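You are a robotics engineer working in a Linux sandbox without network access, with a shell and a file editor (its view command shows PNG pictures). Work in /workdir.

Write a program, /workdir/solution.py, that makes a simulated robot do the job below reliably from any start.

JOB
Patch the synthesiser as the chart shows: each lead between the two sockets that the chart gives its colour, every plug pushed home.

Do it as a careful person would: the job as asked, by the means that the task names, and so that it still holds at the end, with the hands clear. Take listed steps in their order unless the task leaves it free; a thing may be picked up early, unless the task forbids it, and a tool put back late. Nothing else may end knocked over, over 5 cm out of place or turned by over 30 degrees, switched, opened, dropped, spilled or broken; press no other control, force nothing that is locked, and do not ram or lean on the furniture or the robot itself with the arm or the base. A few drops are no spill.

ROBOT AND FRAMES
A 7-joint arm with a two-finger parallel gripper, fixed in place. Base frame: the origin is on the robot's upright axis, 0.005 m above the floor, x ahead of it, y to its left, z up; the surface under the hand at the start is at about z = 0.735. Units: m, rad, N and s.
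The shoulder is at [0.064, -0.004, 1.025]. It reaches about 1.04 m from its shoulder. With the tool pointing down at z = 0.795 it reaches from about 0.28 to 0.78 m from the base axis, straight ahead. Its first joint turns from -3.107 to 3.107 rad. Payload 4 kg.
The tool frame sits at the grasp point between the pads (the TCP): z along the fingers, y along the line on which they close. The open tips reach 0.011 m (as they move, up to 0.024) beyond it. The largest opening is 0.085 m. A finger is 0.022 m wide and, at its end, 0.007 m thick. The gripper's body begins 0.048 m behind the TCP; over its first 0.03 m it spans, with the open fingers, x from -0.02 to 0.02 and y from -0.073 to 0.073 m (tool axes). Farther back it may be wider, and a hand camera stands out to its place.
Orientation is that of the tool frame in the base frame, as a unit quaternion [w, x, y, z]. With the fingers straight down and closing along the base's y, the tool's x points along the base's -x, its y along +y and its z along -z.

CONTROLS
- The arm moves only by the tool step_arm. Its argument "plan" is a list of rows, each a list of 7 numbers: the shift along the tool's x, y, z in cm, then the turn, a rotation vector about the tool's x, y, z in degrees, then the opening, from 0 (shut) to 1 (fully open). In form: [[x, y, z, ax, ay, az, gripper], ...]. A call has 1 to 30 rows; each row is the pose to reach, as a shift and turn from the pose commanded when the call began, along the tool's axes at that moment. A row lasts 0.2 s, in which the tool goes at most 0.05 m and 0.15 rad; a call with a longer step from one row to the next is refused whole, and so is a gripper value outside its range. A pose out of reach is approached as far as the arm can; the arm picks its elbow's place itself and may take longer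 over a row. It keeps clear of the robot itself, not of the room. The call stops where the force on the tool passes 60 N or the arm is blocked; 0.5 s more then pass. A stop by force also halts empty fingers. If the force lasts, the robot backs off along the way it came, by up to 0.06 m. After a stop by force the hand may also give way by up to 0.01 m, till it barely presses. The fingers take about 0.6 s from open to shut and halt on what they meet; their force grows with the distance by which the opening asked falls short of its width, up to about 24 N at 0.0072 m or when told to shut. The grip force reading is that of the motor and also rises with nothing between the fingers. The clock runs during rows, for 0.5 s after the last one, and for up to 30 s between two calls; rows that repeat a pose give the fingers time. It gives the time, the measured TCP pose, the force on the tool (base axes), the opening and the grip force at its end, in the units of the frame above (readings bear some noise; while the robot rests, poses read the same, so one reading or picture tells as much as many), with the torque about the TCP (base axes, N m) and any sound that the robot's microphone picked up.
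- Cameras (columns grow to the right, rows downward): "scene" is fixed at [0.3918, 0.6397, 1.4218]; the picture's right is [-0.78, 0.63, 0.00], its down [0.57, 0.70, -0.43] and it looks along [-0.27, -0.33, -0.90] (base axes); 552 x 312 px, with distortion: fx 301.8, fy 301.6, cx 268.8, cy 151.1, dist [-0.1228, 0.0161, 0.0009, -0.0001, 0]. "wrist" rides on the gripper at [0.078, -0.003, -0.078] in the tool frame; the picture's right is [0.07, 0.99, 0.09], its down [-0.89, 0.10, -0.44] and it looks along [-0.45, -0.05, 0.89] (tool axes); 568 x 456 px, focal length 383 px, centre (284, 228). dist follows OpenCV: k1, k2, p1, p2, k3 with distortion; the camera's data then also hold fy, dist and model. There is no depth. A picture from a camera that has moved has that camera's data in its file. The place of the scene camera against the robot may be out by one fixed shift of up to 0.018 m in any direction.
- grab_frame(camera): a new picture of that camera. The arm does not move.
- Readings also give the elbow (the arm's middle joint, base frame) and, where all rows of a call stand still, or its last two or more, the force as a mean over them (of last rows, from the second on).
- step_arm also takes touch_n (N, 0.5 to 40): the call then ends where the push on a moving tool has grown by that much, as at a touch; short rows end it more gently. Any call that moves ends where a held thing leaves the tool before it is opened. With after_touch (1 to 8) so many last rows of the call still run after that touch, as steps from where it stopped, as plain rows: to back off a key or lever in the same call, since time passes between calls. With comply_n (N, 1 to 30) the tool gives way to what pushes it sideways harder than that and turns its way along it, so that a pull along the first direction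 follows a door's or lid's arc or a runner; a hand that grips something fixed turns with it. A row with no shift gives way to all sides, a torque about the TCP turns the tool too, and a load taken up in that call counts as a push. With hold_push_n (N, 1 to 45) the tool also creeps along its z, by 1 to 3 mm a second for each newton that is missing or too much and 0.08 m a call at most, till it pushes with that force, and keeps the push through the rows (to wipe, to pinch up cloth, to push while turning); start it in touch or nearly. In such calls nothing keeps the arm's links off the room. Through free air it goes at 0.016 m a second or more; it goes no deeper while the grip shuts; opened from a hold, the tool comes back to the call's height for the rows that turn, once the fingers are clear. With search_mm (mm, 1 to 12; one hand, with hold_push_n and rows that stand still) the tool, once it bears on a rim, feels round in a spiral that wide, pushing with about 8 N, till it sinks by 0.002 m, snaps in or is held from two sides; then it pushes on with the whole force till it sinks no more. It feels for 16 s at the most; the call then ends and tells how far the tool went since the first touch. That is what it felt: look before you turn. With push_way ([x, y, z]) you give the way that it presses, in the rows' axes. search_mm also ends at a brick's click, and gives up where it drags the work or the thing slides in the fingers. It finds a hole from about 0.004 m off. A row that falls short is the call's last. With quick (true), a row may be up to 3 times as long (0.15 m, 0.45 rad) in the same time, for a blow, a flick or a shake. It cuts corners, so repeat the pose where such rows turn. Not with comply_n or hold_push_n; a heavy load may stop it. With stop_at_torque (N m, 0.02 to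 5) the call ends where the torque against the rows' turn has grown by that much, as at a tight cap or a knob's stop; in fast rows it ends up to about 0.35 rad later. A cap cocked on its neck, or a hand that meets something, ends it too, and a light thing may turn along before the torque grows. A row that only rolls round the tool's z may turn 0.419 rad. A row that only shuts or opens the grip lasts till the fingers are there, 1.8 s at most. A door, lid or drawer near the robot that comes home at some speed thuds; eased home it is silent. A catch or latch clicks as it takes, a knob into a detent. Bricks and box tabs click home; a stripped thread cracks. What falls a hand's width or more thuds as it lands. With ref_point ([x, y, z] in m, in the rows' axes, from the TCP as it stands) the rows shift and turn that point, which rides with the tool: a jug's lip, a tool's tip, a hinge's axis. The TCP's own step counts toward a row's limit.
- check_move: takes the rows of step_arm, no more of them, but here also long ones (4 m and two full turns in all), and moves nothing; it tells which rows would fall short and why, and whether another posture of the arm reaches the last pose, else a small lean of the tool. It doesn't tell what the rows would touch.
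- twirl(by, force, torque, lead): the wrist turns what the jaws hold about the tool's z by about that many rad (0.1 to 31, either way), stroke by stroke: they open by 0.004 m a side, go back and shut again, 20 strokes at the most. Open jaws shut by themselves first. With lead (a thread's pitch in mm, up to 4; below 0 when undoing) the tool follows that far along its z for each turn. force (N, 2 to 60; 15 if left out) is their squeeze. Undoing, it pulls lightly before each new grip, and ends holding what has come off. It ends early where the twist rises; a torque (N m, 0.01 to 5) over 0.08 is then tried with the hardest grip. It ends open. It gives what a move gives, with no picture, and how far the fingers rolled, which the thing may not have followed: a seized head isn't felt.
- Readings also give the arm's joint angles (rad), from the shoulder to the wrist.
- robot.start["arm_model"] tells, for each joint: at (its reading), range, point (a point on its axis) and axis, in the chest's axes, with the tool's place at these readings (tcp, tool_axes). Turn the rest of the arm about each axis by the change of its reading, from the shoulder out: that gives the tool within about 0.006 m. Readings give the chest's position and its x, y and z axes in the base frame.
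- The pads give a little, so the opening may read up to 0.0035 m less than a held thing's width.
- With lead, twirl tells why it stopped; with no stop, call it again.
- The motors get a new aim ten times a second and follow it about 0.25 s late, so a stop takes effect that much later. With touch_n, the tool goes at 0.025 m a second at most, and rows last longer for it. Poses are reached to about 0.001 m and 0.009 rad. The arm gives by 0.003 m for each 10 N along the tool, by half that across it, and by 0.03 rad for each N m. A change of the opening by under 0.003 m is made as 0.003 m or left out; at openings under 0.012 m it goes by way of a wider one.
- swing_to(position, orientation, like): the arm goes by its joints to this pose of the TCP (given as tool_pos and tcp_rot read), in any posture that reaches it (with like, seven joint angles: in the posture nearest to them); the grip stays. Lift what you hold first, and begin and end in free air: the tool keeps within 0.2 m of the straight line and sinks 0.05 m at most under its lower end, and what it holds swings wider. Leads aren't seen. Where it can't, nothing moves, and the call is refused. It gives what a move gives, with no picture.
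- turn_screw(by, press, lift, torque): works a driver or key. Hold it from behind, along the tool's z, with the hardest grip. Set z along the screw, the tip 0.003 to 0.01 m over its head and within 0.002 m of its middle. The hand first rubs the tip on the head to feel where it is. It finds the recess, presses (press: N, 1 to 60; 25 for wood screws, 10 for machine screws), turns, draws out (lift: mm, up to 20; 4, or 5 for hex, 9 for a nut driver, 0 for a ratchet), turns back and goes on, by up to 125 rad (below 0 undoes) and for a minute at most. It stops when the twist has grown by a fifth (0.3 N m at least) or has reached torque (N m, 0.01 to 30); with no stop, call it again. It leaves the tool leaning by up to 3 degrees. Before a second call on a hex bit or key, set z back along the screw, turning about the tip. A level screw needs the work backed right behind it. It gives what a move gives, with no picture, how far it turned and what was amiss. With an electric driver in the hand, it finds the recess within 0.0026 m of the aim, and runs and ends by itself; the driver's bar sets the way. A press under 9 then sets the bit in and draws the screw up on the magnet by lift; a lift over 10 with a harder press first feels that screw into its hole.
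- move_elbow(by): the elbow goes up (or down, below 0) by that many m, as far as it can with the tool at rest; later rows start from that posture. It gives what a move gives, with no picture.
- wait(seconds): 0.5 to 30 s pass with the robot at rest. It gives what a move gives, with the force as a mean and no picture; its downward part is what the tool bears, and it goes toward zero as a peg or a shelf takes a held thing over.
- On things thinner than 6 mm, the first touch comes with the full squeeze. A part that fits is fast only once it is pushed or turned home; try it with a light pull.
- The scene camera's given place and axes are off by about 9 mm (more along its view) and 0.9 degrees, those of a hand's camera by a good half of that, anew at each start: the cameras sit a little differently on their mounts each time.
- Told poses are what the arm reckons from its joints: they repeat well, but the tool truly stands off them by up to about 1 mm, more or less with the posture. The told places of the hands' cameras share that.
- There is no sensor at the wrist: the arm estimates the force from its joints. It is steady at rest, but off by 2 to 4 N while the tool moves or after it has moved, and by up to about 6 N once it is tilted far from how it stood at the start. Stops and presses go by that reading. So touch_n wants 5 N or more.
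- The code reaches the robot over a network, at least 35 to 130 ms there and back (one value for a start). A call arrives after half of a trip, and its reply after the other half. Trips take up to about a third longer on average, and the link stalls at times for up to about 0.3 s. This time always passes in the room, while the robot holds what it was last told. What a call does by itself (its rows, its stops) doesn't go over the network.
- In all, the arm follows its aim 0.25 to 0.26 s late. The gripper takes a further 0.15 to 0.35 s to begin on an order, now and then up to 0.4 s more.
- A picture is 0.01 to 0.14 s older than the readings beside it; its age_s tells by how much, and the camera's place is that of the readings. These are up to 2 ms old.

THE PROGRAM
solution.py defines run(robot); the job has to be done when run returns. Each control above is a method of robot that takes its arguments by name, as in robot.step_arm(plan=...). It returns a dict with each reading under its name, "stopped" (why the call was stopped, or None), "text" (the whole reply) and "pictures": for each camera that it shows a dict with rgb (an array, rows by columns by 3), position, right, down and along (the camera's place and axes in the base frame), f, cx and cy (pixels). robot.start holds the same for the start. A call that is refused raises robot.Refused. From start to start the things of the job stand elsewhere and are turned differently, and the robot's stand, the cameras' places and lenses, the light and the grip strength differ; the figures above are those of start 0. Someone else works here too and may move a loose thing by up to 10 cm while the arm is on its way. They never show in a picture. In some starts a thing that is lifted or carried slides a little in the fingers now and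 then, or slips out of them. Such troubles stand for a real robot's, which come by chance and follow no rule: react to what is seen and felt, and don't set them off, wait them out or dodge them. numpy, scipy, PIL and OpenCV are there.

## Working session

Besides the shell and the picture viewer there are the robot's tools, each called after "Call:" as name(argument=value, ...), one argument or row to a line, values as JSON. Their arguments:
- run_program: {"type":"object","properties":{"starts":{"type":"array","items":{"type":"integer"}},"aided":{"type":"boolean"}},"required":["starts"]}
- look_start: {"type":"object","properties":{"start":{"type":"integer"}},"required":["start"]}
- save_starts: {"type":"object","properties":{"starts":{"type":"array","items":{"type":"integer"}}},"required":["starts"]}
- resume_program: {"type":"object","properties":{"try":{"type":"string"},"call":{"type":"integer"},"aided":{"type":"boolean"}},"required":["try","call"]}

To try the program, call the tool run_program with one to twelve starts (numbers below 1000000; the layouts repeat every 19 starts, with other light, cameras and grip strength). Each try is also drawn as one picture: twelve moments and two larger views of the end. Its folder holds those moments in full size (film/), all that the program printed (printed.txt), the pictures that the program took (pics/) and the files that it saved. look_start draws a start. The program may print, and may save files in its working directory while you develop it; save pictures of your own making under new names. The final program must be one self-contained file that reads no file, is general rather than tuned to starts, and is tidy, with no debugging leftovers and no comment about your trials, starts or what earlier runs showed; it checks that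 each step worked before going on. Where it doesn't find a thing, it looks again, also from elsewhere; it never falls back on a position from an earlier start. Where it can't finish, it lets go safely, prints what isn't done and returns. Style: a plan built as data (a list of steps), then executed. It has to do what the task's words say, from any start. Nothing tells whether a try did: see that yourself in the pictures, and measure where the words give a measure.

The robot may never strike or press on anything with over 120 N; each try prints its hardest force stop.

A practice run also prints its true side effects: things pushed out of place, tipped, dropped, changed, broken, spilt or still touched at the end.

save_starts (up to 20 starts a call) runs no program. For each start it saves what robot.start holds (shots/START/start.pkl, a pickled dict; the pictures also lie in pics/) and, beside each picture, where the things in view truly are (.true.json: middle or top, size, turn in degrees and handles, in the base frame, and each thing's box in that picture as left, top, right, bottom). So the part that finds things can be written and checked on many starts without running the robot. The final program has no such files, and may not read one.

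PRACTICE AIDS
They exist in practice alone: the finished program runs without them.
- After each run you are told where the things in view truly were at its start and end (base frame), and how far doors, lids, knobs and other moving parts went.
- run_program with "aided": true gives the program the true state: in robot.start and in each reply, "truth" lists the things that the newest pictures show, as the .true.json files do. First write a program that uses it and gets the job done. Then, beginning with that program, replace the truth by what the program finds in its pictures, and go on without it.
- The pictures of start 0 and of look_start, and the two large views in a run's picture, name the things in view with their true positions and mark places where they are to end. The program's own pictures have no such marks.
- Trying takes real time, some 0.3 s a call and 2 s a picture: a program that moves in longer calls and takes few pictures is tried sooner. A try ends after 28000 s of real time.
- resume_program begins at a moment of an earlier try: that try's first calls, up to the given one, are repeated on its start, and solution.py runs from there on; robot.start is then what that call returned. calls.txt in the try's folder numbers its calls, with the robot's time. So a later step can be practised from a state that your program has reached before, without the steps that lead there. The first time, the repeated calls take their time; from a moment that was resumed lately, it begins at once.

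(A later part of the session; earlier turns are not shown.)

```bash
cd /workdir && cat src/40_plan.py
```

```text
# ---------------------------------------------------------------- planning

class Grip(namedtuple("Grip", "angle depth slide", defaults=[0.0])):
    """How a plug sits between the pads.

    `angle` lies between fingers and pin, `depth` is how far the fingertips reach
    past the plug's axis, and `slide` how much farther than usual the pin sticks out.
    """

    @classmethod
    def on(cls, plug, tool):
        """The grip that the tool in this pose has on a plug."""
        axis, middle = plug.axis @ tool.R, tool.into(plug.middle) - FINGER_REACH * UP
        angle = np.arctan2(axis[0], axis[2])
        return cls(angle, (middle @ turn([0, angle, 0]))[0] + PAD_HALF_WIDTH * abs(np.cos(angle)))

    @property
    def firm(self):
        """Whether the pads hold enough of the body, and end above its shoulder."""
        return self.depth > 0.004 and -0.003 < self.slide < 0.0065

    @property
    def plug(self):
        """The plug in the tool's frame: z along the pin, x towards the hand."""
        axes, cosine = turn([0, self.angle, 0]), np.cos(self.angle)
        shoulder = [self.depth - PAD_HALF_WIDTH * abs(cosine), 0, 0.017 - 0.006 * cosine + self.slide]
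        return Pose(FINGER_REACH * UP + axes @ shoulder, axes)

    def tool(self, shoulder, axis, hand_side=UP):
        return Pose(shoulder, frame(axis, hand_side)).then(self.plug.inverse())

    @property
    def balls(self):
        plug = [(*self.plug.out(along * UP), radius)
                for along, radius in ((0.027, 0.003), (0.012, 0.003), (-0.006, 0.007), (-0.028, 0.007), (-0.046, 0.004))]
        return np.vstack([hand_balls(2 * BODY_RADIUS), plug])


Grasp = namedtuple("Grasp", "cost grip pose hover joints opening")
Rest = namedtuple("Rest", "plug path")
Entry = namedtuple("Entry", "cell side haul path hover")


def swivel(plug, grip, slant):
    """The tool's path from this grip to a slanted one, round a plug that lies still."""
    count = 2 + int(abs(grip.angle - slant) / (8 * DEG))
    return [Grip(*values).tool(plug.shoulder, plug.axis) for values in np.linspace(grip, Grip(slant, GRIP_DEPTH), count)]


def dangling(plug):
    """Where the tip of a lead's other plug hangs when this one is held high."""
    back = -plug.R[:, 2]
    bend = np.arccos(-back[2]) / 2
    drop = CORD_LENGTH - 2 * CORD_BEND * (1 - np.cos(bend)) - PLUG_TAIL + PIN_LENGTH
    over = unit(level(back) + 2 * level(np.cross(plug.R[:, 1], UP)))
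    return plug.out(PLUG_TAIL * UP) + 2 * CORD_BEND * np.sin(bend) * over - drop * UP


def passes(start, end, mate):
    """Whether a plug comes near its seated mate on the way between these places, and leaves it again."""
    if mate is None:
        return False
    gaps = np.linalg.norm((np.linspace(start, end) - mate.shoulder)[:, :2], axis=1)
    return gaps.min() < min(gaps[0], gaps[-1], 0.16) - 0.02


def orbit(line, centre, bulge):
    """Points from over the line's start to over its end that keep a leash's length from the centre."""
    ends = line[[0, -1]] - centre
    spare = LEASH ** 2 - (ends[:, :2] ** 2).sum(1)
    ends[:, 2] = np.maximum(ends[:, 2], np.sign(spare) * np.sqrt(np.abs(spare)))
    ways = np.linspace(*unit(ends), len(line)) + np.outer(np.sin(np.linspace(0, np.pi, len(line))), bulge)
    return centre + unit(ways) * np.linspace(*np.linalg.norm(ends, axis=1), len(line))[:, None]


class Planner:
    """Chooses viewpoints, grips and paths that the arm can reach and that hit nothing."""

    def __init__(self, arm, mount):
        self.arm = arm
        self.kinematics = arm.kinematics
        self.mount = mount
        self.room = None
        self.setbacks = 0
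        self.random = np.random.default_rng(0)

    def whim(self, shape=None):
        """A random cost that grows with each setback, so that a failed choice is not made again and again."""
        return self.random.uniform(0, 0.5 * min(self.setbacks, 4), shape)

    def clear(self, poses, balls, gap, plugs=()):
        return self.room is None or self.room.clearance(poses, balls, plugs) > gap

    def ladder(self, pose, joints):
        """This pose and those straight above it that the arm reaches, each with its posture."""
        rungs = []
        while joints is not None and len(rungs) < 8:
            rungs.append((pose, joints))
            pose = pose.shifted(0.04 * UP)
            joints = self.kinematics.solve(pose, joints)
        return rungs

    def flight(self, goal, posture, balls):
        """The empty hand's way: the pose to rise to, and the pose and posture to swing to from there."""
        if self.room is None:
            return self.arm.aim, goal, posture
        gap = min(0.02, 0.8 * self.room.clearance([self.arm.aim, goal], balls))
        pairs = itertools.product(self.ladder(self.arm.aim, self.arm.joints), self.ladder(goal, posture))
        best, widest = None, -np.inf
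        for (start, joints), (end, posture) in sorted(pairs, key=lambda pair: pair[0][0].p[2] + pair[1][0].p[2]):
            path = self.kinematics.sweep(joints, posture)
            berth = self.room.cord_clearance(path, balls)
            if berth > widest and self.clear(path, balls, gap - 0.003):
                best, widest = (start, end, posture), berth
                if berth > 0:
                    break
        return best

    def relief(self, balls, rises):
        """An easy posture near the present pose to which a cramped arm can swing: (pose, posture), or None."""
        kinematics, here, joints = self.kinematics, self.arm.pose, self.arm.joints
        aside = np.cross(level(here.p - kinematics.shoulder), UP)
        gap = min(0.002, self.room.clearance([here], balls) - 0.002) if self.room else 0
        for shift, rise in itertools.product((0.03, 0, 0.07), rises):
            pose = here.shifted(rise * UP + shift * aside)
            for posture in sorted(kinematics.postures(pose), key=lambda q: abs(q[6] - joints[6])):
                if self.clear(subdivide(kinematics.sweep(joints, posture), 0.01), balls, gap):
                    return pose, posture
        return None

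    def mate(self, colour):
        """This lead's seated plug, or None."""
        return next((plug for plug in self.room.seated.values() if plug.colour == colour), None)

    def route(self, start, joints, goal, posture, grip, mate):
        """A free path for the held plug on which the wrist does not flip over, and the joints at its end; or None.

        The hand turns as the joints would turn it.  The plug goes as straight as it can,
        but keeps its cord stretched while it passes its seated mate.
        """
        swing = [start, *self.kinematics.sweep(joints, posture)[1:-1], goal]
        curve = np.array([pose.out(grip.plug.p) for pose in swing])
        line = np.linspace(curve[0], curve[-1], len(swing))
        bulge = (curve - line) / max(np.linalg.norm(curve - line, axis=1).max(), 0.12)
        gap = min(0.02, 0.8 * self.room.clearance([start, goal], grip.balls))
        ways = [np.maximum(line + bow * bulge, [-np.inf, -np.inf, line[:, 2].max() + rise])
                for bow in (0, 0.06, 0.12) for rise in (-1, 0, 0.04, 0.08, 0.14)]
        if passes(line[0], line[-1], mate):
            across = level(np.cross(line[-1] - line[0], UP))
            across *= np.sign(across @ np.cross(swing[len(swing) // 2].R[:, 1], -UP))
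            ways = [orbit(line, mate.shoulder, lean * across + 0.3 * UP) for lean in (0.3, 0.15, 0.5, 0.05)] + ways
        for places in ways:
            path = subdivide([start, *(pose.shifted(shift) for pose, shift in zip(swing, places - curve)), goal], 0.03, 0.3)
            if self.clear(path, grip.balls, gap):
                trail = self.kinematics.follow(path, joints)
                if trail is not None and np.abs(trail)[:, 4].max() < max(2.2, abs(joints[4]) + 0.3):
                    return path, trail[-1]
        return None

    def camera_pose(self, place, target, top):
        """The tool's pose at which the camera sees the target above the fingers."""
        sight = target - place
        axes = frame(sight, np.cross(sight, top)) @ turn([-6 * DEG, 0, 0])
        return Pose(place, axes).then(self.mount.inverse())

    def viewpoints(self, shots, top):
        """Poses and postures for shots (camera place, target), with this way up if it can be."""
        out = level(shots[0][1] - self.kinematics.shoulder)
        distance, balls = np.linalg.norm(shots[0][1] - shots[0][0]), hand_balls(FULL_OPENING)
        options = itertools.product(np.arange(-180, 180, 20) * DEG, (0, -0.25, 0.25, -0.5, 0.5, -0.8), (0, -0.2, 0.15, 0.3, 0.5))
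        for roll, lean, rise in sorted(options, key=lambda o: abs(o[0]) + 2 * abs(o[1]) + 3 * abs(o[2])):
            stops = []
            for place, target in shots:
                pose = self.camera_pose(place + distance * (lean * out + rise * UP), target, turn(roll * UP) @ top)
                if not self.clear([pose], balls, 0.03) or self.room and self.room.cord_clearance([pose], balls) < 0.005:
                    break
                near = stops[-1][1] if stops else self.arm.joints
                postures = [q for q in self.kinematics.postures(pose) if self.kinematics.slack(q) > 0.1]
                if not postures or stops and abs(postures[0][6] - near[6]) > 2:
                    break
                stops.append((pose, min(postures, key=lambda q: abs(q[6] - near[6]))))
            else:
                return stops
        return None

    def grasp(self, plug, slants, margin=None, nudging=False):
        """The best way to take hold of this plug, or None; a grip at one of the slants saves a regrip.

        When `nudging`, the barely open fingers may push loose neighbours aside.
        """
        room = self.room
        others = [other for other in room.loose if 0.01 < np.linalg.norm(other.middle - plug.middle) < 0.15 and not nudging]
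        openings = (0.0175,) if nudging else (0.028, 0.021)
        ground = room.ground(plug.middle)
        lying = plug.middle[2] - ground < BODY_RADIUS + 0.001
        angles = {35: 0.3, 45: 0.1, 55: 0, 72: 0.05, 90: 0.15, 105: 0.85, 118: 1.65}
        angles = {angle * DEG: cost + 1.5 * (angle * DEG not in slants) + self.whim() for angle, cost in angles.items()}
        rolls = [8, 16] + [30, 45, 65] * (not lying) + [90, 120, 150, 180] * bool(plug.axis[2] < -0.85)
        rolls = np.array([0, *rolls, *(-roll for roll in rolls)]) * DEG
        options = [(cost + (5 if lying else 1.5) * abs(roll) + 5 * abs(skew), angle, roll, skew)
                   for angle, cost in angles.items() for roll in rolls for skew in np.array([0, -9, 9]) * DEG]
        depths = {0.008: 0, GRIP_DEPTH: 0.05, 0.005: 0.3, 0.0035: 0.8, 0.002: 1.1}
        best = None
        for cost, angle, roll, skew in sorted(options):
            if best and cost >= best.cost:
                break
            side = turn(roll * plug.axis) @ frame(plug.axis, UP - 0.01 * room.panel.back)[:, 0]
            axis = turn(skew * side) @ plug.axis
            fits = []
            for depth, slide, opening in itertools.product(depths, (0, 0.005, -0.007), openings):
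                grip = Grip(angle, depth, slide)
                pose = grip.tool(plug.middle - BODY_MIDDLE * axis, axis, side)
                extra = depths[depth] + 100 * abs(slide) + 60 * (0.028 - opening) + 1.5 * (angle in slants and not grip.firm)
                if margin and pose.out(FINGER_REACH * UP)[2] < ground + 0.014:
                    extra += self.pinching(pose, opening, margin)
                fits.append((cost + extra, grip, opening, pose))
            way = frame(np.cross(side, axis), UP)[:, 0]
            for total, grip, opening, pose in sorted(fits, key=lambda fit: fit[0]):
                if best and total >= best.cost:
                    break
                approach = [pose.shifted(rise * way) for rise in (0.05, 0.025, 0.01, 0)]
                if not self.clear(approach, hand_balls(opening), 0.0008 if angle in slants else 0.0015, others):
                    continue
                for joints in self.kinematics.postures(approach[0]):
                    trail = self.kinematics.follow(approach[-1:], joints)
                    if trail is not None:
                        strain = 8 * max(0.12 - min(map(self.kinematics.slack, (joints, *trail))), 0)
                        if best is None or total + strain < best.cost:
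                            best = Grasp(total + strain, grip, pose, approach[0], joints, opening)
                break
        return best

    def pinching(self, pose, opening, margin):
        """A cost for the risk that the fingertips close on a cord beside the plug."""
        tips = pose.out([(x, side * y, FINGER_REACH) for x in (-0.01, 0, 0.01) for side in (-1, 1)
                         for y in np.linspace(0.011, opening / 2 + 0.007, 4)])
        low = tips[:, 2] - self.room.ground(tips) < 0.0045
        return 2.0 * (low & (margin(tips) < 0.001)).any()

    def lifted(self):
        """The path that lifts a gripped plug off its ground, and the joints at its end."""
        for rise in (0.04, 0.02, 0):
            path = [self.arm.aim, self.arm.aim.shifted(rise * UP)]
            trail = self.kinematics.follow(path, self.arm.joints)
            if trail is not None:
                return path, trail[-1]
        return path, self.arm.joints

    def rest(self, plug, grip, slant, ground):
        """A free spot near this plug's place on which to lay it while the hand swivels to the slant; or None."""
        room, margin = self.room, ground.margins(HUES, plug)
        steps = np.arange(-0.3, 0.3, 0.015)
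        spots = plug.shoulder + np.array([(x, y, 0) for x in steps for y in steps]) @ room.panel.pose.R.T
        spots[:, 2] = room.ground(spots) + BODY_RADIUS
        spots = spots[margin(spots) > 0.012]
        turns = np.arange(-170, 171, 17) * DEG
        axes = np.array([heading(bearing(plug.axis) + angle) for angle in turns])
        arcs = np.array([heading(bearing(plug.axis) + angle / 2) * np.sinc(angle / 2 / np.pi) for angle in turns])
        along, need = np.transpose([(0.03, 0.005), (0.015, 0.006), (0, 0.012), (-0.015, 0.016), (-0.03, 0.014), (-0.045, 0.005)])
        outline = spots[:, None, None] + along[:, None] * axes[:, None]
        if not len(outline):
            return None
        spare = (margin(outline.reshape(len(spots), -1, 3)).reshape(outline.shape[:3]) - need).min(2)
        tails = outline[:, :, -1]
        bend = np.linalg.norm((tails - plug.at(PLUG_TAIL) - 0.1 * (arcs - level(plug.axis)))[..., :2], axis=2)
        cost = 8 * bend + 0.5 * np.abs(turns) + 60 * np.maximum(0.02 - spare, 0) + self.whim(len(turns))
        cost += 2 * np.linalg.norm(tails - room.panel.pose.p, axis=2) + 4 * (room.ground(spots) > room.table)[:, None]
        cost += 15 * np.maximum(0.05 - room.cord_distance(tails - 0.09 * axes + 0.1 * UP, but=plug.colour), 0)
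        cost += 20 * np.maximum(np.linalg.norm((spots - self.kinematics.shoulder)[:, :2], axis=1) - 0.75, 0)[:, None]
        cost += 20 * np.maximum(0.2 - room.chart_distance(spots), 0)[:, None]
        cost[spare < 0] = np.inf
        mate = self.mate(plug.colour)
        if mate:
            reach = np.linalg.norm(tails - 0.05 * axes - mate.shoulder, axis=2)
            cost += np.where(reach < 0.235, 40 * np.maximum(reach - 0.18, 0), np.inf)
        else:
            cost += 60 * np.maximum(0.08 - ground.margins()(tails - 0.03 * axes), 0)
        lift, joints = self.lifted()
        barred = []
        for spot, way in zip(*np.unravel_index(np.argsort(cost, axis=None), cost.shape)):
            laid = Plug(plug.colour, spots[spot], axes[way])
            if cost[spot, way] > 15 or len(barred) > 400:
                break
            if any(way == other and np.linalg.norm(laid.shoulder - place) < span for other, place, span in barred):
                continue
            turning = swivel(laid, grip._replace(depth=min(grip.depth, GRIP_DEPTH)), slant)
            over, away = turning[0].shifted(0.025 * UP), turning[-1].shifted(0.03 * UP)
            if not self.clear([turning[0], turning[-1]], hand_balls(0.017), 0.0005):
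                barred.append((way, laid.shoulder, 0.03))
                continue
            barred.append((way, laid.shoulder, 0.05))
            if not any(self.kinematics.slack(q) > 0.11 for q in self.kinematics.postures(turning[-1])):
                continue
            for posture in self.kinematics.postures(over):
                if abs(posture[6] - joints[6]) < 3.5:
                    found = self.route(lift[-1], joints, over, posture, grip, mate)
                    if found and self.kinematics.follow([*turning, away], found[1]) is not None:
                        return Rest(laid, lift + found[0])
        return None

    def sides(self, socket, grip, roll):
        """The sides from which the hand can work at a socket: (cost, side, hovering pose, posture)."""
        balls, options = hand_balls(0.024), []
        widest = 165 if grip.angle < 40 * DEG else 120
        for angle in np.arange(-widest, widest + 1, 15) * DEG:
            side = turn(angle * UP) @ -self.room.panel.back
            home = grip.tool(socket, -UP, side)
            over = home.shifted(HOVER * UP)
            stroke = [over, home.shifted(0.03 * UP), home, home.shifted(-0.03 * home.R[:, 2])]
            if not self.clear(stroke, balls, 0.0005):
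                continue
            for posture in self.kinematics.postures(over):
                trail = self.kinematics.follow(stroke, posture)
                if trail is not None:
                    strain = 8 * max(0.15 - min(map(self.kinematics.slack, trail)), 0) + 2.5 * max(0.45 - posture[5], 0)
                    cost = 12 * self.room.brushing(stroke, balls) + 0.4 * abs(angle) + strain + 0.5 * self.whim()
                    options.append((cost + 0.4 * abs(posture[6] - roll), side, over, posture))
        return sorted(options, key=lambda option: option[0])

    def slants(self, cell):
        """The slants of the grip that leave the hand room at this socket."""
        socket = self.room.panel.socket(cell)
        return [SLANTS[0]] + [slant for slant in SLANTS[1:] if len(self.sides(socket, Grip(slant, GRIP_DEPTH), 0)) > 1]

    def last_legs(self, socket, start, tether):
        """Last legs of a plug's way from `start`, each as (cost for hooking other cords, shifts of the hovering pose).

        The plug's own cord leads to `tether`.
        """
        room, end, options = self.room, socket + HOVER * UP, []
        cords = KDTree(np.concatenate([room.cords, room.rising_cords()]))
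        ways = [reach * turn(angle * UP) @ room.panel.right for reach in (0.04, 0.08) for angle in np.arange(0, 360, 30) * DEG]
        heights = np.arange(-PIN_LENGTH, 0.13, 0.01)
        radii, harm = np.where(heights < 0.005, PIN_RADIUS, 0.012), np.interp(heights, [0, 0.01, 0.1], [1, 0.4, 0.15])
        for way, rise in itertools.product([np.zeros(3), *ways], np.outer([0, -0.015, 0.025, 0.05], UP)):
            shifts = np.array([way + rise, rise])
            corners = np.array([np.append(start[:2], max(start[2], (end + rise)[2])), *(end + shifts), end - 0.015 * UP])
            trail = np.linspace(corners[:-1], corners[1:], 60)[..., None, :] + np.outer(heights, UP)
            nearness = np.clip(1 - (cords.query(trail, distance_upper_bound=0.03)[0] - radii) / 0.018, 0, 1)
            hooking = (harm * nearness ** 2).max(2).mean(0) @ np.linalg.norm(np.diff(corners, axis=0) * [1, 1, 0.3], axis=1)
            stretch = max(np.linalg.norm(corners[1] - tether) - max(np.linalg.norm(end - tether), 0.22), 0)
            options.append((100 * hooking + 10 * stretch + 3 * np.linalg.norm(shifts[0]) + 0.3 * self.whim(), shifts))
        return options

    def approaches(self, socket, grip, roll, start, tether):
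        """Ways to bring the held plug over a socket, the best first: (the hand's side, last leg, posture)."""
        sides = self.sides(socket, grip, roll)[:9]
        straight = [(0, np.zeros((1, 3)))]
        for legs, (_, side, over, posture) in itertools.product((self.last_legs(socket, start, tether), straight), sides):
            for _, shifts in sorted(legs, key=lambda leg: leg[0] + 15 * max(-leg[1][0] @ side, 0)):
                leg = [over.shifted(shift) for shift in shifts]
                if self.clear(subdivide(leg, 0.01), grip.balls, 0.003) and self.kinematics.solve(leg[0], posture) is not None:
                    yield side, leg, posture
                    break

    def entry(self, colour, cell, grip):
        """The way of the held plug to just above its socket, or None."""
        socket, mate = self.room.panel.socket(cell), self.mate(colour)
        lift, joints = self.lifted()
        start = lift[-1].out(grip.plug.p)
        if passes(start, socket, mate):
            start = socket + 0.16 * UP
        for side, leg, posture in self.approaches(socket, grip, joints[6], start, mate.shoulder if mate else socket):
            found = self.route(lift[-1], joints, leg[0], posture, grip, mate)
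            if found and self.kinematics.follow([*leg, grip.tool(socket - 0.01 * UP, -UP, side)], found[1]) is not None:
                return Entry(cell, side, [], lift + found[0], leg[-1])
        return None

    def wipe(self, socket, cords):
        """A stroke of the shut fingers that pushes cords off a socket, and the posture to begin in; or None."""
        panel, offsets, options = self.room.panel, (cords - socket) * [1, 1, 0], []
        bulk = unit(offsets[np.linalg.norm(offsets, axis=1) < 0.022].mean(0))
        for angle, run_up, facing in itertools.product(np.arange(0, 360, 30) * DEG, (0.012, 0.022, 0.032, 0.045), range(4)):
            way = turn(angle * UP) @ panel.right
            camera_side = turn(facing * 90 * DEG * UP) @ way
            cost = 3 * (np.linalg.norm(offsets + run_up * way, axis=1) < 0.012).any() + 10 * run_up + self.whim()
            cost += abs(way @ panel.back) - 0.7 * way @ bulk + 0.4 * abs(way @ camera_side) + 0.4 * camera_side @ panel.back
            options.append((cost, way, run_up, frame(-UP, camera_side)))
        for _, way, run_up, axes in sorted(options, key=lambda option: option[0]):
            low = [Pose(socket + step * way + (FINGER_REACH + 0.0012) * UP, axes) for step in (-run_up, 0.018)]
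            stroke = [low[0].shifted(0.07 * UP), *low, low[1].shifted(0.07 * UP - 0.008 * way)]
            if self.clear([pose.shifted(0.002 * UP) for pose in subdivide(stroke)], hand_balls(0), 0.002):
                for posture in self.kinematics.postures(stroke[0]):
                    if self.kinematics.follow(stroke, posture) is not None:
                        return stroke, posture
        return None

    def aloft(self, place, roll):
        """A pose high over the table; the farther out it is, the more the fingers point outward."""
        out = (place - self.kinematics.shoulder) * [1, 1, 0]
        tilt = np.interp(np.linalg.norm(out), [0.5, 0.8], [0.2, 0.8])
        return Pose(place, turn(tilt * np.cross(unit(out), UP)) @ frame(-UP, heading(bearing(out) + roll)))

    def haul(self, cell, grip, spot, inward):
        """The way to a socket on which the lead hangs clear until its other plug lands on the spot; or None.

        As it rises, the hand comes nearer to the robot's front by `inward`.
        """
        room, kinematics, socket = self.room, self.kinematics, self.room.panel.socket(cell)
        way = level(spot - socket)
        roll = np.clip(wrap(bearing(-way) - bearing(spot - 0.08 * way - kinematics.shoulder)), -2.4, 2.4)
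        landing = self.aloft(spot + 0.35 * UP, roll)
        for _ in range(4):
            landing = self.aloft(landing.p + spot + 0.01 * way + 0.025 * UP - dangling(landing.then(grip.plug)), roll)
        lift, joints = self.lifted()
        height = landing.p[2] + room.panel.z - spot[2]
        first_roll = np.clip(joints[6] + wrap(kinematics.roll(lift[-1]) - joints[6]), -2.7, 2.7)
        summit = lift[-1].p + inward * level(kinematics.shoulder + [0.22, 0, 0] - lift[-1].p)
        for detour in (0, 0.05, 0.1):
            shares = np.linspace(0, 1, 16)
            places = np.linspace(summit, landing.p, len(shares)) - np.outer(detour * np.sin(np.pi * shares), room.panel.back)
            places[:, 2] = height
            high = [self.aloft(place, first_roll + share * (roll - first_roll)) for place, share in zip(places, shares)]
            tips = np.array([dangling(pose.then(grip.plug)) for pose in high[2:]])
            path = subdivide([lift[-1], *high, landing], 0.04, 0.3)
            if min(room.cord_distance(tips).min(), room.chart_distance(tips).min()) > 0 and self.clear(path, grip.balls, 0.002):
                break
        else:
            return None
        trail = kinematics.follow(path, joints)
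        if trail is None:
            return None
        held = landing.then(grip.plug)
        facing = bearing(landing.p - kinematics.shoulder) + roll
        for side, leg, _ in self.approaches(socket, grip, roll, held.p, spot):
            end, yaw = leg[0].out(grip.plug.p), wrap(bearing(side) - facing)
            for early in (0, 0.35, 0.7) if abs(yaw) < 2.4 else ():
                upright = [grip.tool(end + rise * (held.p - end), -UP, heading(facing + share * yaw))
                           for rise, share in np.linspace((0.5, early), (0, 1), 6)]
                descent = subdivide([landing, landing.shifted(-0.055 * way - 0.07 * UP), *upright], 0.03, 0.2)
                if self.clear(descent, grip.balls, 0.002):
                    if kinematics.follow([*descent, *leg, grip.tool(socket - 0.01 * UP, -UP, side)], trail[-1]) is not None:
                        return Entry(cell, side, lift + path, descent, leg[-1])
        return None

    def layouts(self, colour, cells, ground):
        """Which socket to fill first and where to lay the lead's other plug meanwhile, the best first."""
        room, options = self.room, []
        edges, clutter = ground.margins(), ground.margins(set(HUES) - {colour})
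        scatter = np.random.default_rng(0).normal(size=(60, 3)) * [0.02, 0.02, 0]
        for (first, second), angle, distance in itertools.product(itertools.permutations(cells), np.arange(0, 360, 8) * DEG, (0.27, 0.31)):
            socket, way = room.panel.socket(first), heading(angle)
            spot = socket + distance * way
            spot[2] = room.ground(spot)
            plug = Plug(colour, spot - 0.015 * way + BODY_RADIUS * UP, way)
            edge = edges(plug.at(np.array([PLUG_TAIL, 0, PIN_LENGTH]))).min()
            if edge < 0.02 or room.chart_distance(spot) < 0.1:
                continue
            cost = 40 * max(0.07 - edge, 0) + 4 * np.clip(1 - clutter(plug.middle + scatter) / 0.035, 0, 1).mean()
            cost += 0.6 * abs(wrap(angle - bearing(room.panel.socket(second) - socket))) + 5 * abs(distance - 0.3)
            cost += 10 * max(abs(np.linalg.norm((spot - self.kinematics.shoulder)[:2]) - 0.53) - 0.15, 0)
            cost += 2 * (room.cord_distance(np.linspace(socket, spot, 12) + 0.1 * UP) < 0).mean()
            cost += 25 * max(0.13 - room.case_distance(spot), 0)
            options.append((cost + 0.5 * np.linalg.norm(spot - self.arm.aim.p), first, spot, plug))
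        return sorted(options, key=lambda option: option[0])
```

```bash
cd /workdir && cat src/50_job.py
```

```text
# ------------------------------------------------------------------ skills

class Patcher:
    """The skills of which the plan is made, and what they have found out so far."""

    def __init__(self, robot):
        self.robot = robot
        self.arm = Arm(robot)
        self.correction = Pose(np.zeros(3), np.eye(3))
        mount = self.arm.pose.inverse().then(View(robot.start["pictures"]["wrist"], self.correction).told)
        self.planner = Planner(self.arm, mount)
        self.table_hue = 0.0
        self.ground = None
        self.patch = {}
        self.unsure = set()  # the sockets whose plugs have not been heard to go home
        self.held = None  # the plug in the fingers, as it last lay or is to lie next
        self.grip = None

    @property
    def room(self):
        return self.planner.room

    # Looking

    def snap(self):
        view = View(self.robot.grab_frame(camera="wrist")["pictures"]["wrist"], self.correction, self.table_hue)
        if self.arm.opening > 0.02:
            view.hide_fingers(self.arm.pose, min(self.arm.width, FULL_OPENING))
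        if self.room:
            view.add_backdrop(self.room.panel.pose.out(KEYS_FRONT))
        return view

    def ease(self, balls, rises=(0.04, 0.08, 0.14, 0.2, 0)):
        """Swing a cramped arm into an easy posture."""
        relief = self.planner.relief(balls, rises)
        if relief:
            with contextlib.suppress(Trouble):
                self.arm.swing(*relief)

    def travel(self, goal, posture, opening):
        """Take the empty hand up, across and down to a pose in free air."""
        arm = self.arm
        balls = hand_balls(round(max(opening, arm.opening), 3))
        for _ in range(4):
            flight = self.planner.flight(goal, posture, balls)
            if flight is None:
                self.ease(balls)
                continue
            start, end, joints = flight
            if start is not arm.aim:
                if not arm.move(start):
                    self.ease(balls)
                continue
            arm.swing(end, joints)
            if opening != arm.opening:
                arm.fingers(opening)
            if end is not goal:
                arm.go(goal, stride=0.03)
            return
        raise Trouble("the hand found no way there")

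    def look(self, shots, top):
        """Take a view for each shot (camera place, target); none if they are out of reach."""
        views = []
        for pose, posture in self.planner.viewpoints(shots, top) or []:
            self.travel(pose, posture, FULL_OPENING)
            views.append(self.snap())
        return views

    def find_synth(self):
        shoulder, height = self.arm.kinematics.shoulder * [1, 1, 0], (TABLE_Z + CASE_HEIGHT) * UP
        ahead = np.clip(bearing(self.arm.pose.p - shoulder), -0.4, 0.4)
        angles = sorted(np.array([0, 35, -35, 70, -70]) * DEG, key=lambda angle: abs(angle - ahead))
        spots = [shoulder + reach * heading(angle) + height for reach in (0.5, 0.68, 0.35) for angle in angles]
        for _ in range(len(spots)):
            spot = spots.pop(0)
            out = level(spot - shoulder)
            for view in self.look([(spot + 0.45 * UP - 0.03 * out, spot)], out):
                points = view.on_plane(find_rings(view, height[2]), height)
                panel = guess_panel(points, shoulder)
                if panel:
                    self.planner.room = Room(panel)
                    return
                if len(points) > 1 and np.linalg.norm(np.median(points, axis=0) - spot) > 0.04:
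                    spots.insert(0, np.median(points, axis=0))
        raise Trouble("no synthesiser was seen")

    def measure_panel(self):
        panel = self.room.panel
        out, views = level(panel.pose.p - self.arm.kinematics.shoulder), []
        for yaw, tilt, distance in ((0, 10, 0.42), (-80, -20, 0.24), (-125, 42, 0.3), (0, 35, 0.24), (80, -20, 0.36), (125, 42, 0.3)):
            top = turn(yaw * DEG * UP) @ out
            place = panel.pose.p + distance * (np.cos(tilt * DEG) * UP + np.sin(tilt * DEG) * top)
            views += self.look([(place, panel.pose.p)], top)
        panel, self.correction = calibrate(views, panel)
        table = np.concatenate([view.rgb_at(panel.pose.out(BESIDE_CASE)) for view in views])
        self.table_hue = np.median(np.angle(colour_plane(table)))
        self.planner.room = Room(panel)
        self.ground = Ground(self.room)

    def study_chart(self):
        panel, readings = self.room.panel, {}
        target = panel.pose.out(CHART_PLACE)
        for aside, glance in ((0.1, 0), (-0.1, 0), (-0.15, -0.12), (0, -0.12), (0, 0.12), (0.15, 0.12), (0.25, 0), (-0.25, 0)):
            place = target + panel.pose.R @ [aside, -0.27, 0.36]
            for view in self.look([(place, target + glance * panel.right)], panel.back):
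                found = read_chart(view, panel)
                if not found:
                    continue
                marks = tuple((colour, cell) for cell, (_, colour) in found.items() if colour)
                readings.setdefault(marks, []).append((view, found))
                if len(readings[marks]) == 2:
                    self.room.chart = locate_chart(readings[marks], panel)
                    self.patch = {colour: [cell for name, cell in marks if name == colour] for colour, _ in marks}
                    return
        raise Trouble("the chart could not be read")

    def look_down(self, spot, height, spread, top, aside=0):
        """Three views of a spot, from the corners of a triangle above it."""
        steps = [spread * heading(bearing(top) + angle * DEG) for angle in np.array([120, 0, -120]) + 50 * self.planner.setbacks]
        return self.look([(spot + height * UP + aside + step, spot + 0.4 * step) for step in steps], top)

    def overview(self, u, v):
        """Look down on a part of the table and note the plugs that lie there."""
        panel = self.room.panel
        self.note(self.look_down(panel.pose.out([u, v, 0]), 0.38, 0.08, panel.back), self.patch)

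    def note(self, views, colours):
        """Bring the list of loose plugs up to date with these views; return those that they show."""
        room = self.room
        if not views:
            return []
        self.ground.update(views)
        least = GOOD_MATCH - 0.08 * min(self.planner.setbacks, 3)
        seen = [self.laid_flat(plug) for colour in filter(self.unplugged, colours)
                for plug in find_plugs(views, colour, room, least)[:self.unplugged(colour)]]
        for plug, cell in [(plug, cell) for plug in seen for cell in self.patch[plug.colour]]:
            if plug.axis[2] < -0.95 and plug.distance(room.panel.socket(cell) - 0.005 * UP) < 0.002:
                self.enter(plug.colour, cell)
                seen = [other for other in seen if other is not plug]
        unseen = [plug for plug in room.loose if plug.colour not in colours
                  or not all(view.sees(plug.at(np.array([-0.03, 0.02]))).all() for view in views)]
        unseen = [plug for plug in unseen if all(other.distance(plug.middle) > 0.01 for other in seen)]
        room.loose = [plug for colour in self.patch
                      for plug in [p for p in seen + unseen if p.colour == colour][:self.unplugged(colour)]]
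        return seen

    def unplugged(self, colour):
        return 2 - sum(plug.colour == colour for plug in self.room.seated.values())

    def enter(self, colour, cell):
        """Note that a plug stands in this socket, not yet known to be home."""
        room = self.room
        room.seated[cell] = Plug(colour, room.panel.socket(cell), -UP)
        room.loose = [plug for plug in room.loose if self.unplugged(plug.colour)]
        self.unsure.add(cell)

    def strike_off(self, cell):
        """Note that this socket is empty after all."""
        del self.room.seated[cell]
        self.unsure.discard(cell)

    def laid_flat(self, plug):
        """The same plug, set on its ground if it was seen to lie about there."""
        if abs(plug.axis[2]) < 4.5 * DEG:
            plug = Plug.about(plug.colour, plug.middle, level(plug.axis))
        points = plug.at(np.array([-0.032, 0, PIN_LENGTH - PIN_RADIUS]))
        gap = (points[:, 2] - [BODY_RADIUS, BODY_RADIUS, PIN_RADIUS] - self.room.ground(points)).min()
        return plug._replace(shoulder=plug.shoulder - gap * UP) if abs(gap) < 0.007 else plug

    def survey(self):
        near = np.sign(self.room.panel.pose.into(self.arm.aim.p)[0])
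        for side in (near, -near):
            self.overview(0.33 * side, -0.01)

    def close_look(self, plug):
        """The plugs of this one's colour that near views of its place show."""
        room = self.room
        ring = np.array([heading(angle) for angle in np.arange(8) * 45 * DEG])
        by_wall = plug.middle[2] < room.panel.z and room.case_distance(plug.middle) < 0.04
        aside = 0.06 * by_wall * unit(room.case_distance(plug.middle + 0.01 * ring) @ ring)
        return self.note(self.look_down(plug.middle, 0.27, 0.06, level(plug.axis), aside), [plug.colour])

    def sightings(self, colour):
        """Look for the loose plugs of a lead, where they are likeliest first; yield those of each close look."""
        for place in (None, *SEARCH_PLACES):
            if place:
                self.overview(*place)
            examined = []
            for _ in range(2):
                known = [plug for plug in self.room.loose if plug.colour == colour and not any(plug is p for p in examined)]
                if known:
                    plug = min(known, key=lambda plug: getattr(self.planner.grasp(plug, SLANTS[:1]), "cost", np.inf))
                    seen = self.close_look(plug)
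                    examined += [plug, *seen]
                    yield from [seen] if seen else []
            if any(plug.colour == colour for plug in self.room.loose) and len(examined) > 1:
                return

    # Handling

    @property
    def holding(self):
        return self.arm.opening == 0 and self.arm.width > NOTHING_GRIPPED

    def check_hold(self, least=0, most=FULL_OPENING):
        if not (self.holding and least < self.arm.width < most):
            raise Trouble("the fingers do not hold the plug")

    def slide_in_hand(self, grip):
        """This grip, corrected by how far the pin is seen to stick out."""
        slide = slide_between_pads(self.snap(), self.held.colour, self.arm.pose.then(grip.plug))
        return grip._replace(slide=grip.slide + slide)

    def clear_sockets(self, colour, cells):
        """Look whether another lead's cord lies on one of these sockets, and wipe it aside."""
        room, arm = self.room, self.arm
        sockets = room.panel.socket(cells)
        for _ in range(4):
            views = self.look_down(sockets.mean(0), 0.33, 0.1, room.panel.back, -0.05 * room.panel.back)
            if not views:
                return
            room.cords = cords_over(room.panel, views, set(HUES) - {colour})
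            cords = room.cords[room.cords[:, 2] < room.panel.z + 0.025]
            for socket in sockets:
                covered = (np.linalg.norm((cords - socket)[:, :2], axis=1) < BODY_RADIUS + 0.003).sum() > 3
                wipe = covered and self.planner.wipe(socket, cords)
                if wipe:
                    (hover, *stroke, away), posture = wipe
                    self.travel(hover, posture, 0)
                    arm.move(stroke[0], touch_n=8)
                    arm.move(stroke[1], touch_n=10)
                    arm.go(away)
                    break
            else:
                return

    def pick(self, colour, slants):
        """Find a loose plug of this colour and close the fingers on it."""
        plugs = []
        for plugs in self.sightings(colour):
            grasps = [(self.planner.grasp(plug, slants, self.ground.margins(HUES, plug)), plug) for plug in plugs]
            grasp, plug = min(grasps, key=lambda pair: getattr(pair[0], "cost", np.inf))
            if grasp:
                return self.take(plug, grasp)
        for plug in plugs:
            grasp = self.planner.grasp(plug, slants, nudging=True)
            if grasp:
                return self.take(plug, grasp)
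        raise Trouble("the plug lies where the fingers cannot reach it" if plugs else "the plug was not found")

    def take(self, plug, grasp, widest=BODY_ALONE):
        arm = self.arm
        self.travel(grasp.hover, grasp.joints, grasp.opening)
        arm.go(grasp.hover.towards(grasp.pose, 0.6), stride=0.02)
        if not arm.move(grasp.pose, touch_n=12) and arm.pose.steps_to(grasp.pose, 0.004, 0.05) > 1:
            raise Trouble("the fingers met something on their way down")
        arm.settle(grasp.pose)
        arm.tare()
        arm.fingers(0)
        self.check_hold(BODY_GRIPPED, widest)
        self.held = plug
        self.grip = self.slide_in_hand(Grip.on(plug, arm.pose))

    def take_seated(self, cell):
        plug = self.room.seated.pop(cell)
        grasp = self.planner.grasp(plug, SLANTS[:1])
        self.room.seated[cell] = plug
        if grasp is None:
            raise Trouble("the fingers cannot reach the plug in its socket")
        self.take(plug, grasp, BODY_ALONE + 0.003)

    def lay_down(self, slant):
        """Carry the held plug to a spot where it can be gripped at this slant."""
        arm, room = self.arm, self.room
        for _ in range(3):
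            rest = self.planner.rest(self.held, self.grip, slant, self.ground)
            if rest is None:
                break
            room.loose = [plug for plug in room.loose if plug is not self.held] + [rest.plug]
            self.held = rest.plug
            arm.go(*rest.path, stride=0.02, touch_n=TAUT)
            self.check_hold()
            down = rest.path[-1].shifted(-0.025 * UP)
            arm.move(down, touch_n=12)
            if arm.pose.p[2] < down.p[2] + 0.008:
                return
            room.loose.append(rest.plug._replace())  # something lies there already
        raise Trouble("there is no free spot on which to lay the plug")

    def regrip(self, slant):
        """Lay the held plug down and swivel the loosened fingers round it to this slant."""
        arm = self.arm
        self.lay_down(slant)
        plug, grip = self.held, self.grip._replace(depth=min(self.grip.depth, GRIP_DEPTH))
        self.grip = self.slide_in_hand(grip)
        for opening in (arm.width + 0.002, 0.02, 0.02, 0.02):
            arm.fingers(opening)
            plug = plug._replace(shoulder=plug.at(self.grip.slide - grip.slide))
            turning = swivel(plug, self.grip, slant)
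            if opening == 0.02 and not self.planner.clear(turning, hand_balls(opening), -0.002):
                break
            arm.go(*turning, touch_n=20)
            arm.settle(turning[-1])
            arm.fingers(0)
            grip = Grip.on(plug, arm.pose)
            self.grip = self.slide_in_hand(grip)
            if self.grip.firm or arm.width < 0.003:
                return self.check_hold(BODY_GRIPPED, BODY_ALONE)
        raise Trouble("the plug keeps sliding in the fingers")

    def haul(self):
        """Lift a whole lead by the held plug and bring it over the spot for its other one; return the way on."""
        room, colour = self.room, self.held.colour
        layouts = self.planner.layouts(colour, self.patch[colour], self.ground)[:40]
        for inward, (_, cell, spot, other) in itertools.product((0, 0.12, 0.25, 0.4), layouts):
            entry = self.planner.haul(cell, self.grip, spot, inward)
            if entry:
                self.ground.leads.pop(colour, None)
                self.arm.go(*entry.haul, stride=0.022)
                room.loose = [plug for plug in room.loose if plug.colour != colour] + [other]
                self.held = other._replace(shoulder=other.shoulder + 0.08 * room.panel.back)
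                self.robot.wait(seconds=4)
                return entry
        return None

    def find_entry(self, cells, slants):
        """The held plug's way to one of these sockets, regripping it if need be."""
        for slant in (*reversed(slants), None):
            if self.grip.firm and self.grip.angle < slants[-1] + 4 * DEG:
                entry = self.haul() if len(cells) == 2 else self.planner.entry(self.held.colour, cells[0], self.grip)
                if entry:
                    return entry
            if slant and not (self.grip.firm and self.grip.angle < slant + 4 * DEG):
                self.regrip(slant)
        raise Trouble("the hand has no way to the socket")

    def insert(self, cells, slants):
        """Put the held plug home in one of these sockets; where that fails, take a fresh grip and come again."""
        arm, room = self.arm, self.room
        for attempt in range(2):
            if attempt:
                self.regrip(SLANTS[0])
            entry = self.find_entry(cells, slants)
            cells, socket, snaps = [entry.cell], room.panel.socket(entry.cell), arm.snaps
            home = self.grip.tool(socket, -UP, entry.side)
            if entry.haul:
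                arm.go(*entry.path, stride=0.01)
            else:
                arm.go(*entry.path, stride=0.02, touch_n=TAUT)
            arm.go(entry.hover, stride=0.015)
            if self.find_hole(home) and self.push(snaps) or arm.snaps > snaps:
                self.enter(self.held.colour, entry.cell)
                if self.make_sure(entry.cell, home, snaps):
                    return
            else:
                arm.go(arm.aim.shifted(0.03 * UP), home.shifted(HOVER * UP), stride=0.015)
        raise Trouble("the plug did not go into its socket")

    def find_hole(self, home):
        """Feel round with the pin, and stand the plug upright if it leans; tell whether the pin sank in."""
        arm, feel = self.arm, dict(hold_push_n=8, push_way=(-UP @ home.R).tolist())
        for ahead in (0, 0.011, -0.011):
            self.check_hold()
            above = home.shifted(ahead * level(home.R[:, 2]) + (0.045 if arm.width > BODY_GRIPPED else 0.065) * UP)
            arm.move(arm.aim.shifted((above.p[2] - arm.aim.p[2]) * UP), above)
            arm.settle(above)
            arm.tare()
            sank = not arm.send([above] * 3, search_mm=8, **feel)
            arm.aim = arm.pose
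            offset = arm.pose.p - home.p
            lean = level(offset) * max(np.linalg.norm(offset[:2]) - 0.0045, 0)
            if offset[2] < 0.021:
                return sank or not lean.any()
            if sank:
                if lean.any():
                    arm.send([arm.aim.shifted(-share * lean) for share in np.linspace(0.1, 1, 10)], **feel)
                    arm.aim = arm.pose
                return True
        return False

    def push(self, snaps):
        """Push the held plug down till it snaps in or goes no farther; tell whether the socket kept it upright."""
        arm, start = self.arm, self.arm.pose.p

        def astray():
            return np.linalg.norm((arm.pose.p - start)[:2]) > 0.0065

        def done():
            tips = arm.pose.out([(side * PAD_HALF_WIDTH, 0, FINGER_REACH) for side in (-1, 1)])
            return arm.snaps > snaps or tips[:, 2].min() < self.room.panel.z + 0.002 or astray()

        arm.drive(-UP, done)
        if arm.heard("snap"):  # it gave way as the load came off, so the hand has drawn it back
            snaps, arm.aim = arm.snaps, arm.pose
            arm.drive(-UP, done)
        return not astray()

    def make_sure(self, cell, home, snaps):
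        """Let go of a plug that was pushed into this socket, once it has snapped in; tell whether it has.

        If the pads slid along its body, they take it by its tail and push on the body's top.
        If that does not help, something lies under it, and it is pulled out again.
        """
        arm = self.arm
        self.held = self.room.seated[cell]
        if cell in self.unsure and arm.snaps == snaps:
            arm.fingers(0.02)
            arm.move(home.shifted(0.042 * UP), stride=0.015)
            arm.settle(home.shifted(0.042 * UP))
            arm.fingers(0)
            if self.holding:
                self.push(snaps)
            if arm.snaps == snaps:
                arm.fingers(0.02)
                arm.move(home.shifted(0.005 * UP), touch_n=15)
                arm.fingers(0)
                if arm.width < NOTHING_GRIPPED:
                    self.strike_off(cell)
                    raise Trouble("the plug fell over")
                self.pull_out(cell)
                return False
        self.unsure.discard(cell)
        self.let_go()
        return True

    def pull_out(self, cell):
        """Draw the gripped plug out of this socket, and high enough for any cord to slip off its pin."""
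        arm, room, plug = self.arm, self.room, self.room.seated[cell]
        free, pops = arm.pose.p[2] + PIN_LENGTH + 0.01, arm.pops
        self.unsure.add(cell)
        arm.drive(UP, lambda: arm.pose.p[2] > free or arm.width < BODY_GRIPPED)
        arm.pops = pops
        if arm.pose.p[2] < free - 0.005 or arm.width < BODY_GRIPPED:
            raise Trouble("the plug does not come out")
        self.strike_off(cell)
        mate = next((other for other in (*room.seated.values(), *room.loose) if other.colour == plug.colour), plug)
        outward = np.copysign(1, room.panel.pose.into(0.8 * mate.shoulder + 0.2 * plug.shoulder)[0]) * room.panel.right
        self.held = Plug(plug.colour, room.panel.pose.p + 0.38 * outward, outward)
        self.grip = self.slide_in_hand(self.grip)
        arm.move(arm.aim.shifted(0.08 * UP), stride=0.015)

    def let_go(self):
        """Open the fingers a little and draw the hand back and up."""
        arm = self.arm
        arm.aim = arm.pose
        arm.fingers(max(0.024, min(arm.width + 0.008, FULL_OPENING)))
        self.held = None
        back = arm.aim.shifted(-0.04 * arm.aim.R[:, 2])
        arm.move(back, back.shifted(0.1 * UP), stride=0.025)

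    def plug_in(self, colour, count):
        """Go on until so many plugs of this lead are in their sockets."""
        while 2 - self.unplugged(colour) < count:
            cells = [cell for cell in self.patch[colour] if cell not in self.room.seated]
            slants = self.planner.slants(cells[0]) if len(cells) == 1 else SLANTS[:1]
            self.clear_sockets(colour, cells)
            self.pick(colour, slants)
            self.insert([cell for cell in cells if cell not in self.room.seated], slants)

    def start_over(self, colour, count):
        """Where a lead's loose plug cannot be had, pull out its other one and lay the lead anew."""
        if self.unplugged(colour) == 1:
            cell = next(cell for cell in self.patch[colour] if cell in self.room.seated)
            self.take_seated(cell)
            self.pull_out(cell)
            self.recover()
        self.plug_in(colour, count)

    def inspect(self):
        """Look at the plugs from the front; feel for any that is in doubt, and press it home."""
        arm, panel, doubtful = self.arm, self.room.panel, dict(self.room.seated)
        for u, v in ((0, -0.24), (-0.14, -0.22), (0.14, -0.22), (0.27, -0.1), (-0.27, -0.1), (-0.07, -0.17), (0.07, -0.17)):
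            if doubtful and not arm.pops:
                views = self.look([(panel.pose.out([u, v, 0.22]), panel.pose.out([0.2 * u, 0, 0]))], -panel.pose.R @ [u, v, 0])
                doubtful = {cell: plug for cell, plug in doubtful.items() if not stands_in_socket(views, plug)}
        for cell in sorted(self.unsure | set(doubtful)):
            try:
                self.take_seated(cell)
            except Trouble:
                if arm.width < NOTHING_GRIPPED:
                    self.strike_off(cell)
                self.let_go()
                continue
            home, snaps = arm.pose, arm.snaps
            self.push(snaps)
            if not self.make_sure(cell, home, snaps):
                self.recover()
        arm.pops = 0
        if self.unsure:
            raise Trouble("a plug could not be pressed home")

    def withdraw(self):
        """Take the hand well clear of the leads."""
        panel = self.room.panel
        if not self.look([(panel.pose.out([0, -0.15, 0.42]), panel.pose.p)], panel.back):
            raise Trouble("the hand found no place to wait")

    def recover(self):
        """Set down whatever is held and take the hand up."""
        arm, room = self.arm, self.room
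        if room and self.held and self.holding and not any(self.held is plug for plug in room.seated.values()):
            if room.clearance([arm.pose], self.grip.balls) > 0.005 or room.ground(arm.pose.p) > room.table:
                if arm.cramped:
                    self.ease(self.grip.balls, (0.02, 0.05))
                try:
                    self.lay_down(self.grip.angle)
                except (Trouble, self.robot.Refused):
                    arm.move(arm.pose.shifted(-max(room.clearance([arm.pose], self.grip.balls), 0) * UP), touch_n=8)
        if room and (arm.opening < 0.02 or room.clearance([arm.pose], hand_balls(0.024)) < 0.05):
            self.let_go()
        if arm.cramped:
            self.ease(hand_balls(round(arm.opening, 3)))
```

```bash
cd /workdir && cat src/60_run.py; cat s.py; cat dev/ed.py; cat sh.py
```

```text
# -------------------------------------------------------------------- plan

Step = namedtuple("Step", "name tries arguments", defaults=[()])

PREPARATION = [
    Step("find the synthesiser", [Patcher.find_synth] * 2),
    Step("measure its panel", [Patcher.measure_panel] * 3),
    Step("read the chart", [Patcher.study_chart] * 2),
]
FINISH = [
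    Step("check that the plugs are home", [Patcher.inspect] * 3),
    Step("take the hand clear", [Patcher.withdraw] * 2),
]
ROUNDS = 3
PATIENCE = 3000  # seconds after which nothing new is begun


def patching_steps(patcher):
    """The steps for each lead that is not in yet, from the back of the panel to its front."""
    steps, patch = [], patcher.patch
    for colour in sorted(filter(patcher.unplugged, patch), key=lambda c: -sum(10 * row + column for column, row in patch[c])):
        steps += [
            Step("look over the table", [Patcher.survey] * 2),
            Step(f"plug in one end of the {colour} lead", [Patcher.plug_in] * 5, (colour, 1)),
            Step(f"plug in the other end of the {colour} lead", ([Patcher.plug_in] * 3 + [Patcher.start_over]) * 2, (colour, 2)),
        ]
    return steps


def execute(patcher, steps):
    """Carry out the steps; return those that failed at every try."""
    failed = []
    for step in steps:
        for setbacks, skill in enumerate(step.tries):
            if patcher.arm.reading["time"] > PATIENCE and step not in FINISH:
                continue
            patcher.planner.setbacks = setbacks
            try:
                skill(patcher, *step.arguments)
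                break
            except (Trouble, patcher.robot.Refused) as trouble:
                print(f"{step.name}: {trouble}")
                patcher.recover()
        else:
            failed.append(step)
    return failed


def run(robot):
    patcher = Patcher(robot)
    for step in PREPARATION:
        if execute(patcher, [step]):
            print(f"Not done: no lead is patched, as the robot could not {step.name}")
            return
    for _ in range(ROUNDS):
        execute(patcher, patching_steps(patcher))
        failed = execute(patcher, FINISH)
        if not failed and not patching_steps(patcher):
            return
    for colour in filter(patcher.unplugged, patcher.patch):
        print(f"Not done: the {colour} lead has {patcher.unplugged(colour)} plug(s) out")
    for step in failed:
        print("Not done:", step.name)
import sys,re,glob
# compact story of runs
for d in sorted(sum([glob.glob('runs/'+a+'*') for a in sys.argv[1:]],[])):
    out=[]; last=''
    for l in open(d+'/log.txt'):
        m=re.match(r'\s+snap (\d+)',l)
        if m: last=m[1]
        m=re.match(r'.*>plug_in \[(\w)\w+ (\d)',l)
        if m:
            t=m[1].upper()+m[2]
            if not out or not out[-1].startswith(t): out.append(t)
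        elif re.match(r'.*>(start_over|take_seated)',l) and out: out[-1]+=' *'+re.search(r'>(\w+)',l)[1]
        elif 'wipe ->' in l: out[-1]+=' W'+last
        elif '>regrip' in l and out[-1][1]=='2': out[-1]+='r'
        elif "'snap'" in l and out: out[-1]+='+'+(re.search(r"touch_n': (\d+)",l) or [0,''])[1].replace('20','').replace('30','')
        elif "thud" in l and out: out[-1]+=' THUD'
        elif re.match(r'[a-zA-Z]',l):
            if not out: out.append('')
            if not l.startswith('Not done'): out[-1]+=' ['+last+':'+re.sub(r'\b(the|there is|on which|that|stopped in row \d+:|arm was) ','',l.strip().split(': ',1)[-1])[:34]+']'
    print(d[5:],' '.join(out))
def sub(f,a,b,n=1):
    f='/workdir/src/'+f; s=open(f).read(); assert s.count(a)>=1,(f,a); open(f,'w').write(s.replace(a,b,n))
def between(f,a,b,new):
    f='/workdir/src/'+f; s=open(f).read(); i=s.index(a); j=s.index(b,i+1) if b else len(s); open(f,'w').write(s[:i]+new+s[j:])
import sys,re,glob
# sh.py run snapA snapB : log lines between snaps, compact
d=glob.glob('runs/'+sys.argv[1])[0]; a,b=int(sys.argv[2]),int(sys.argv[3]); steps=len(sys.argv)<5; n=-1
for l in open(d+'/log.txt'):
    m=re.match(r'\s+snap (\d+)',l)
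    if m: n=int(m[1])
    if a<=n<=b:
        if m and 'TRUE' not in l: continue
        if l.startswith('      .') and not steps: continue
        l=re.sub(r'q\[[^]]*\]','',l); l=re.sub(r"\{'touch_n': (\d+)\}",r'T\1',l); l=re.sub(r'stopped in row (\d+): the force.*?tool',r'STOP\1',l); l=re.sub(r'step_ t\d+ ','',l); l=re.sub(r'^\d+/\d+s ','',l)
        l=re.sub(r'\. ',' ',l).replace('.]',']').replace('slide_in_hand','sl')
        print(re.sub(r'\s+',' ',l).strip()[:200])
        if re.match('[a-z]',l) and n==b: break
```

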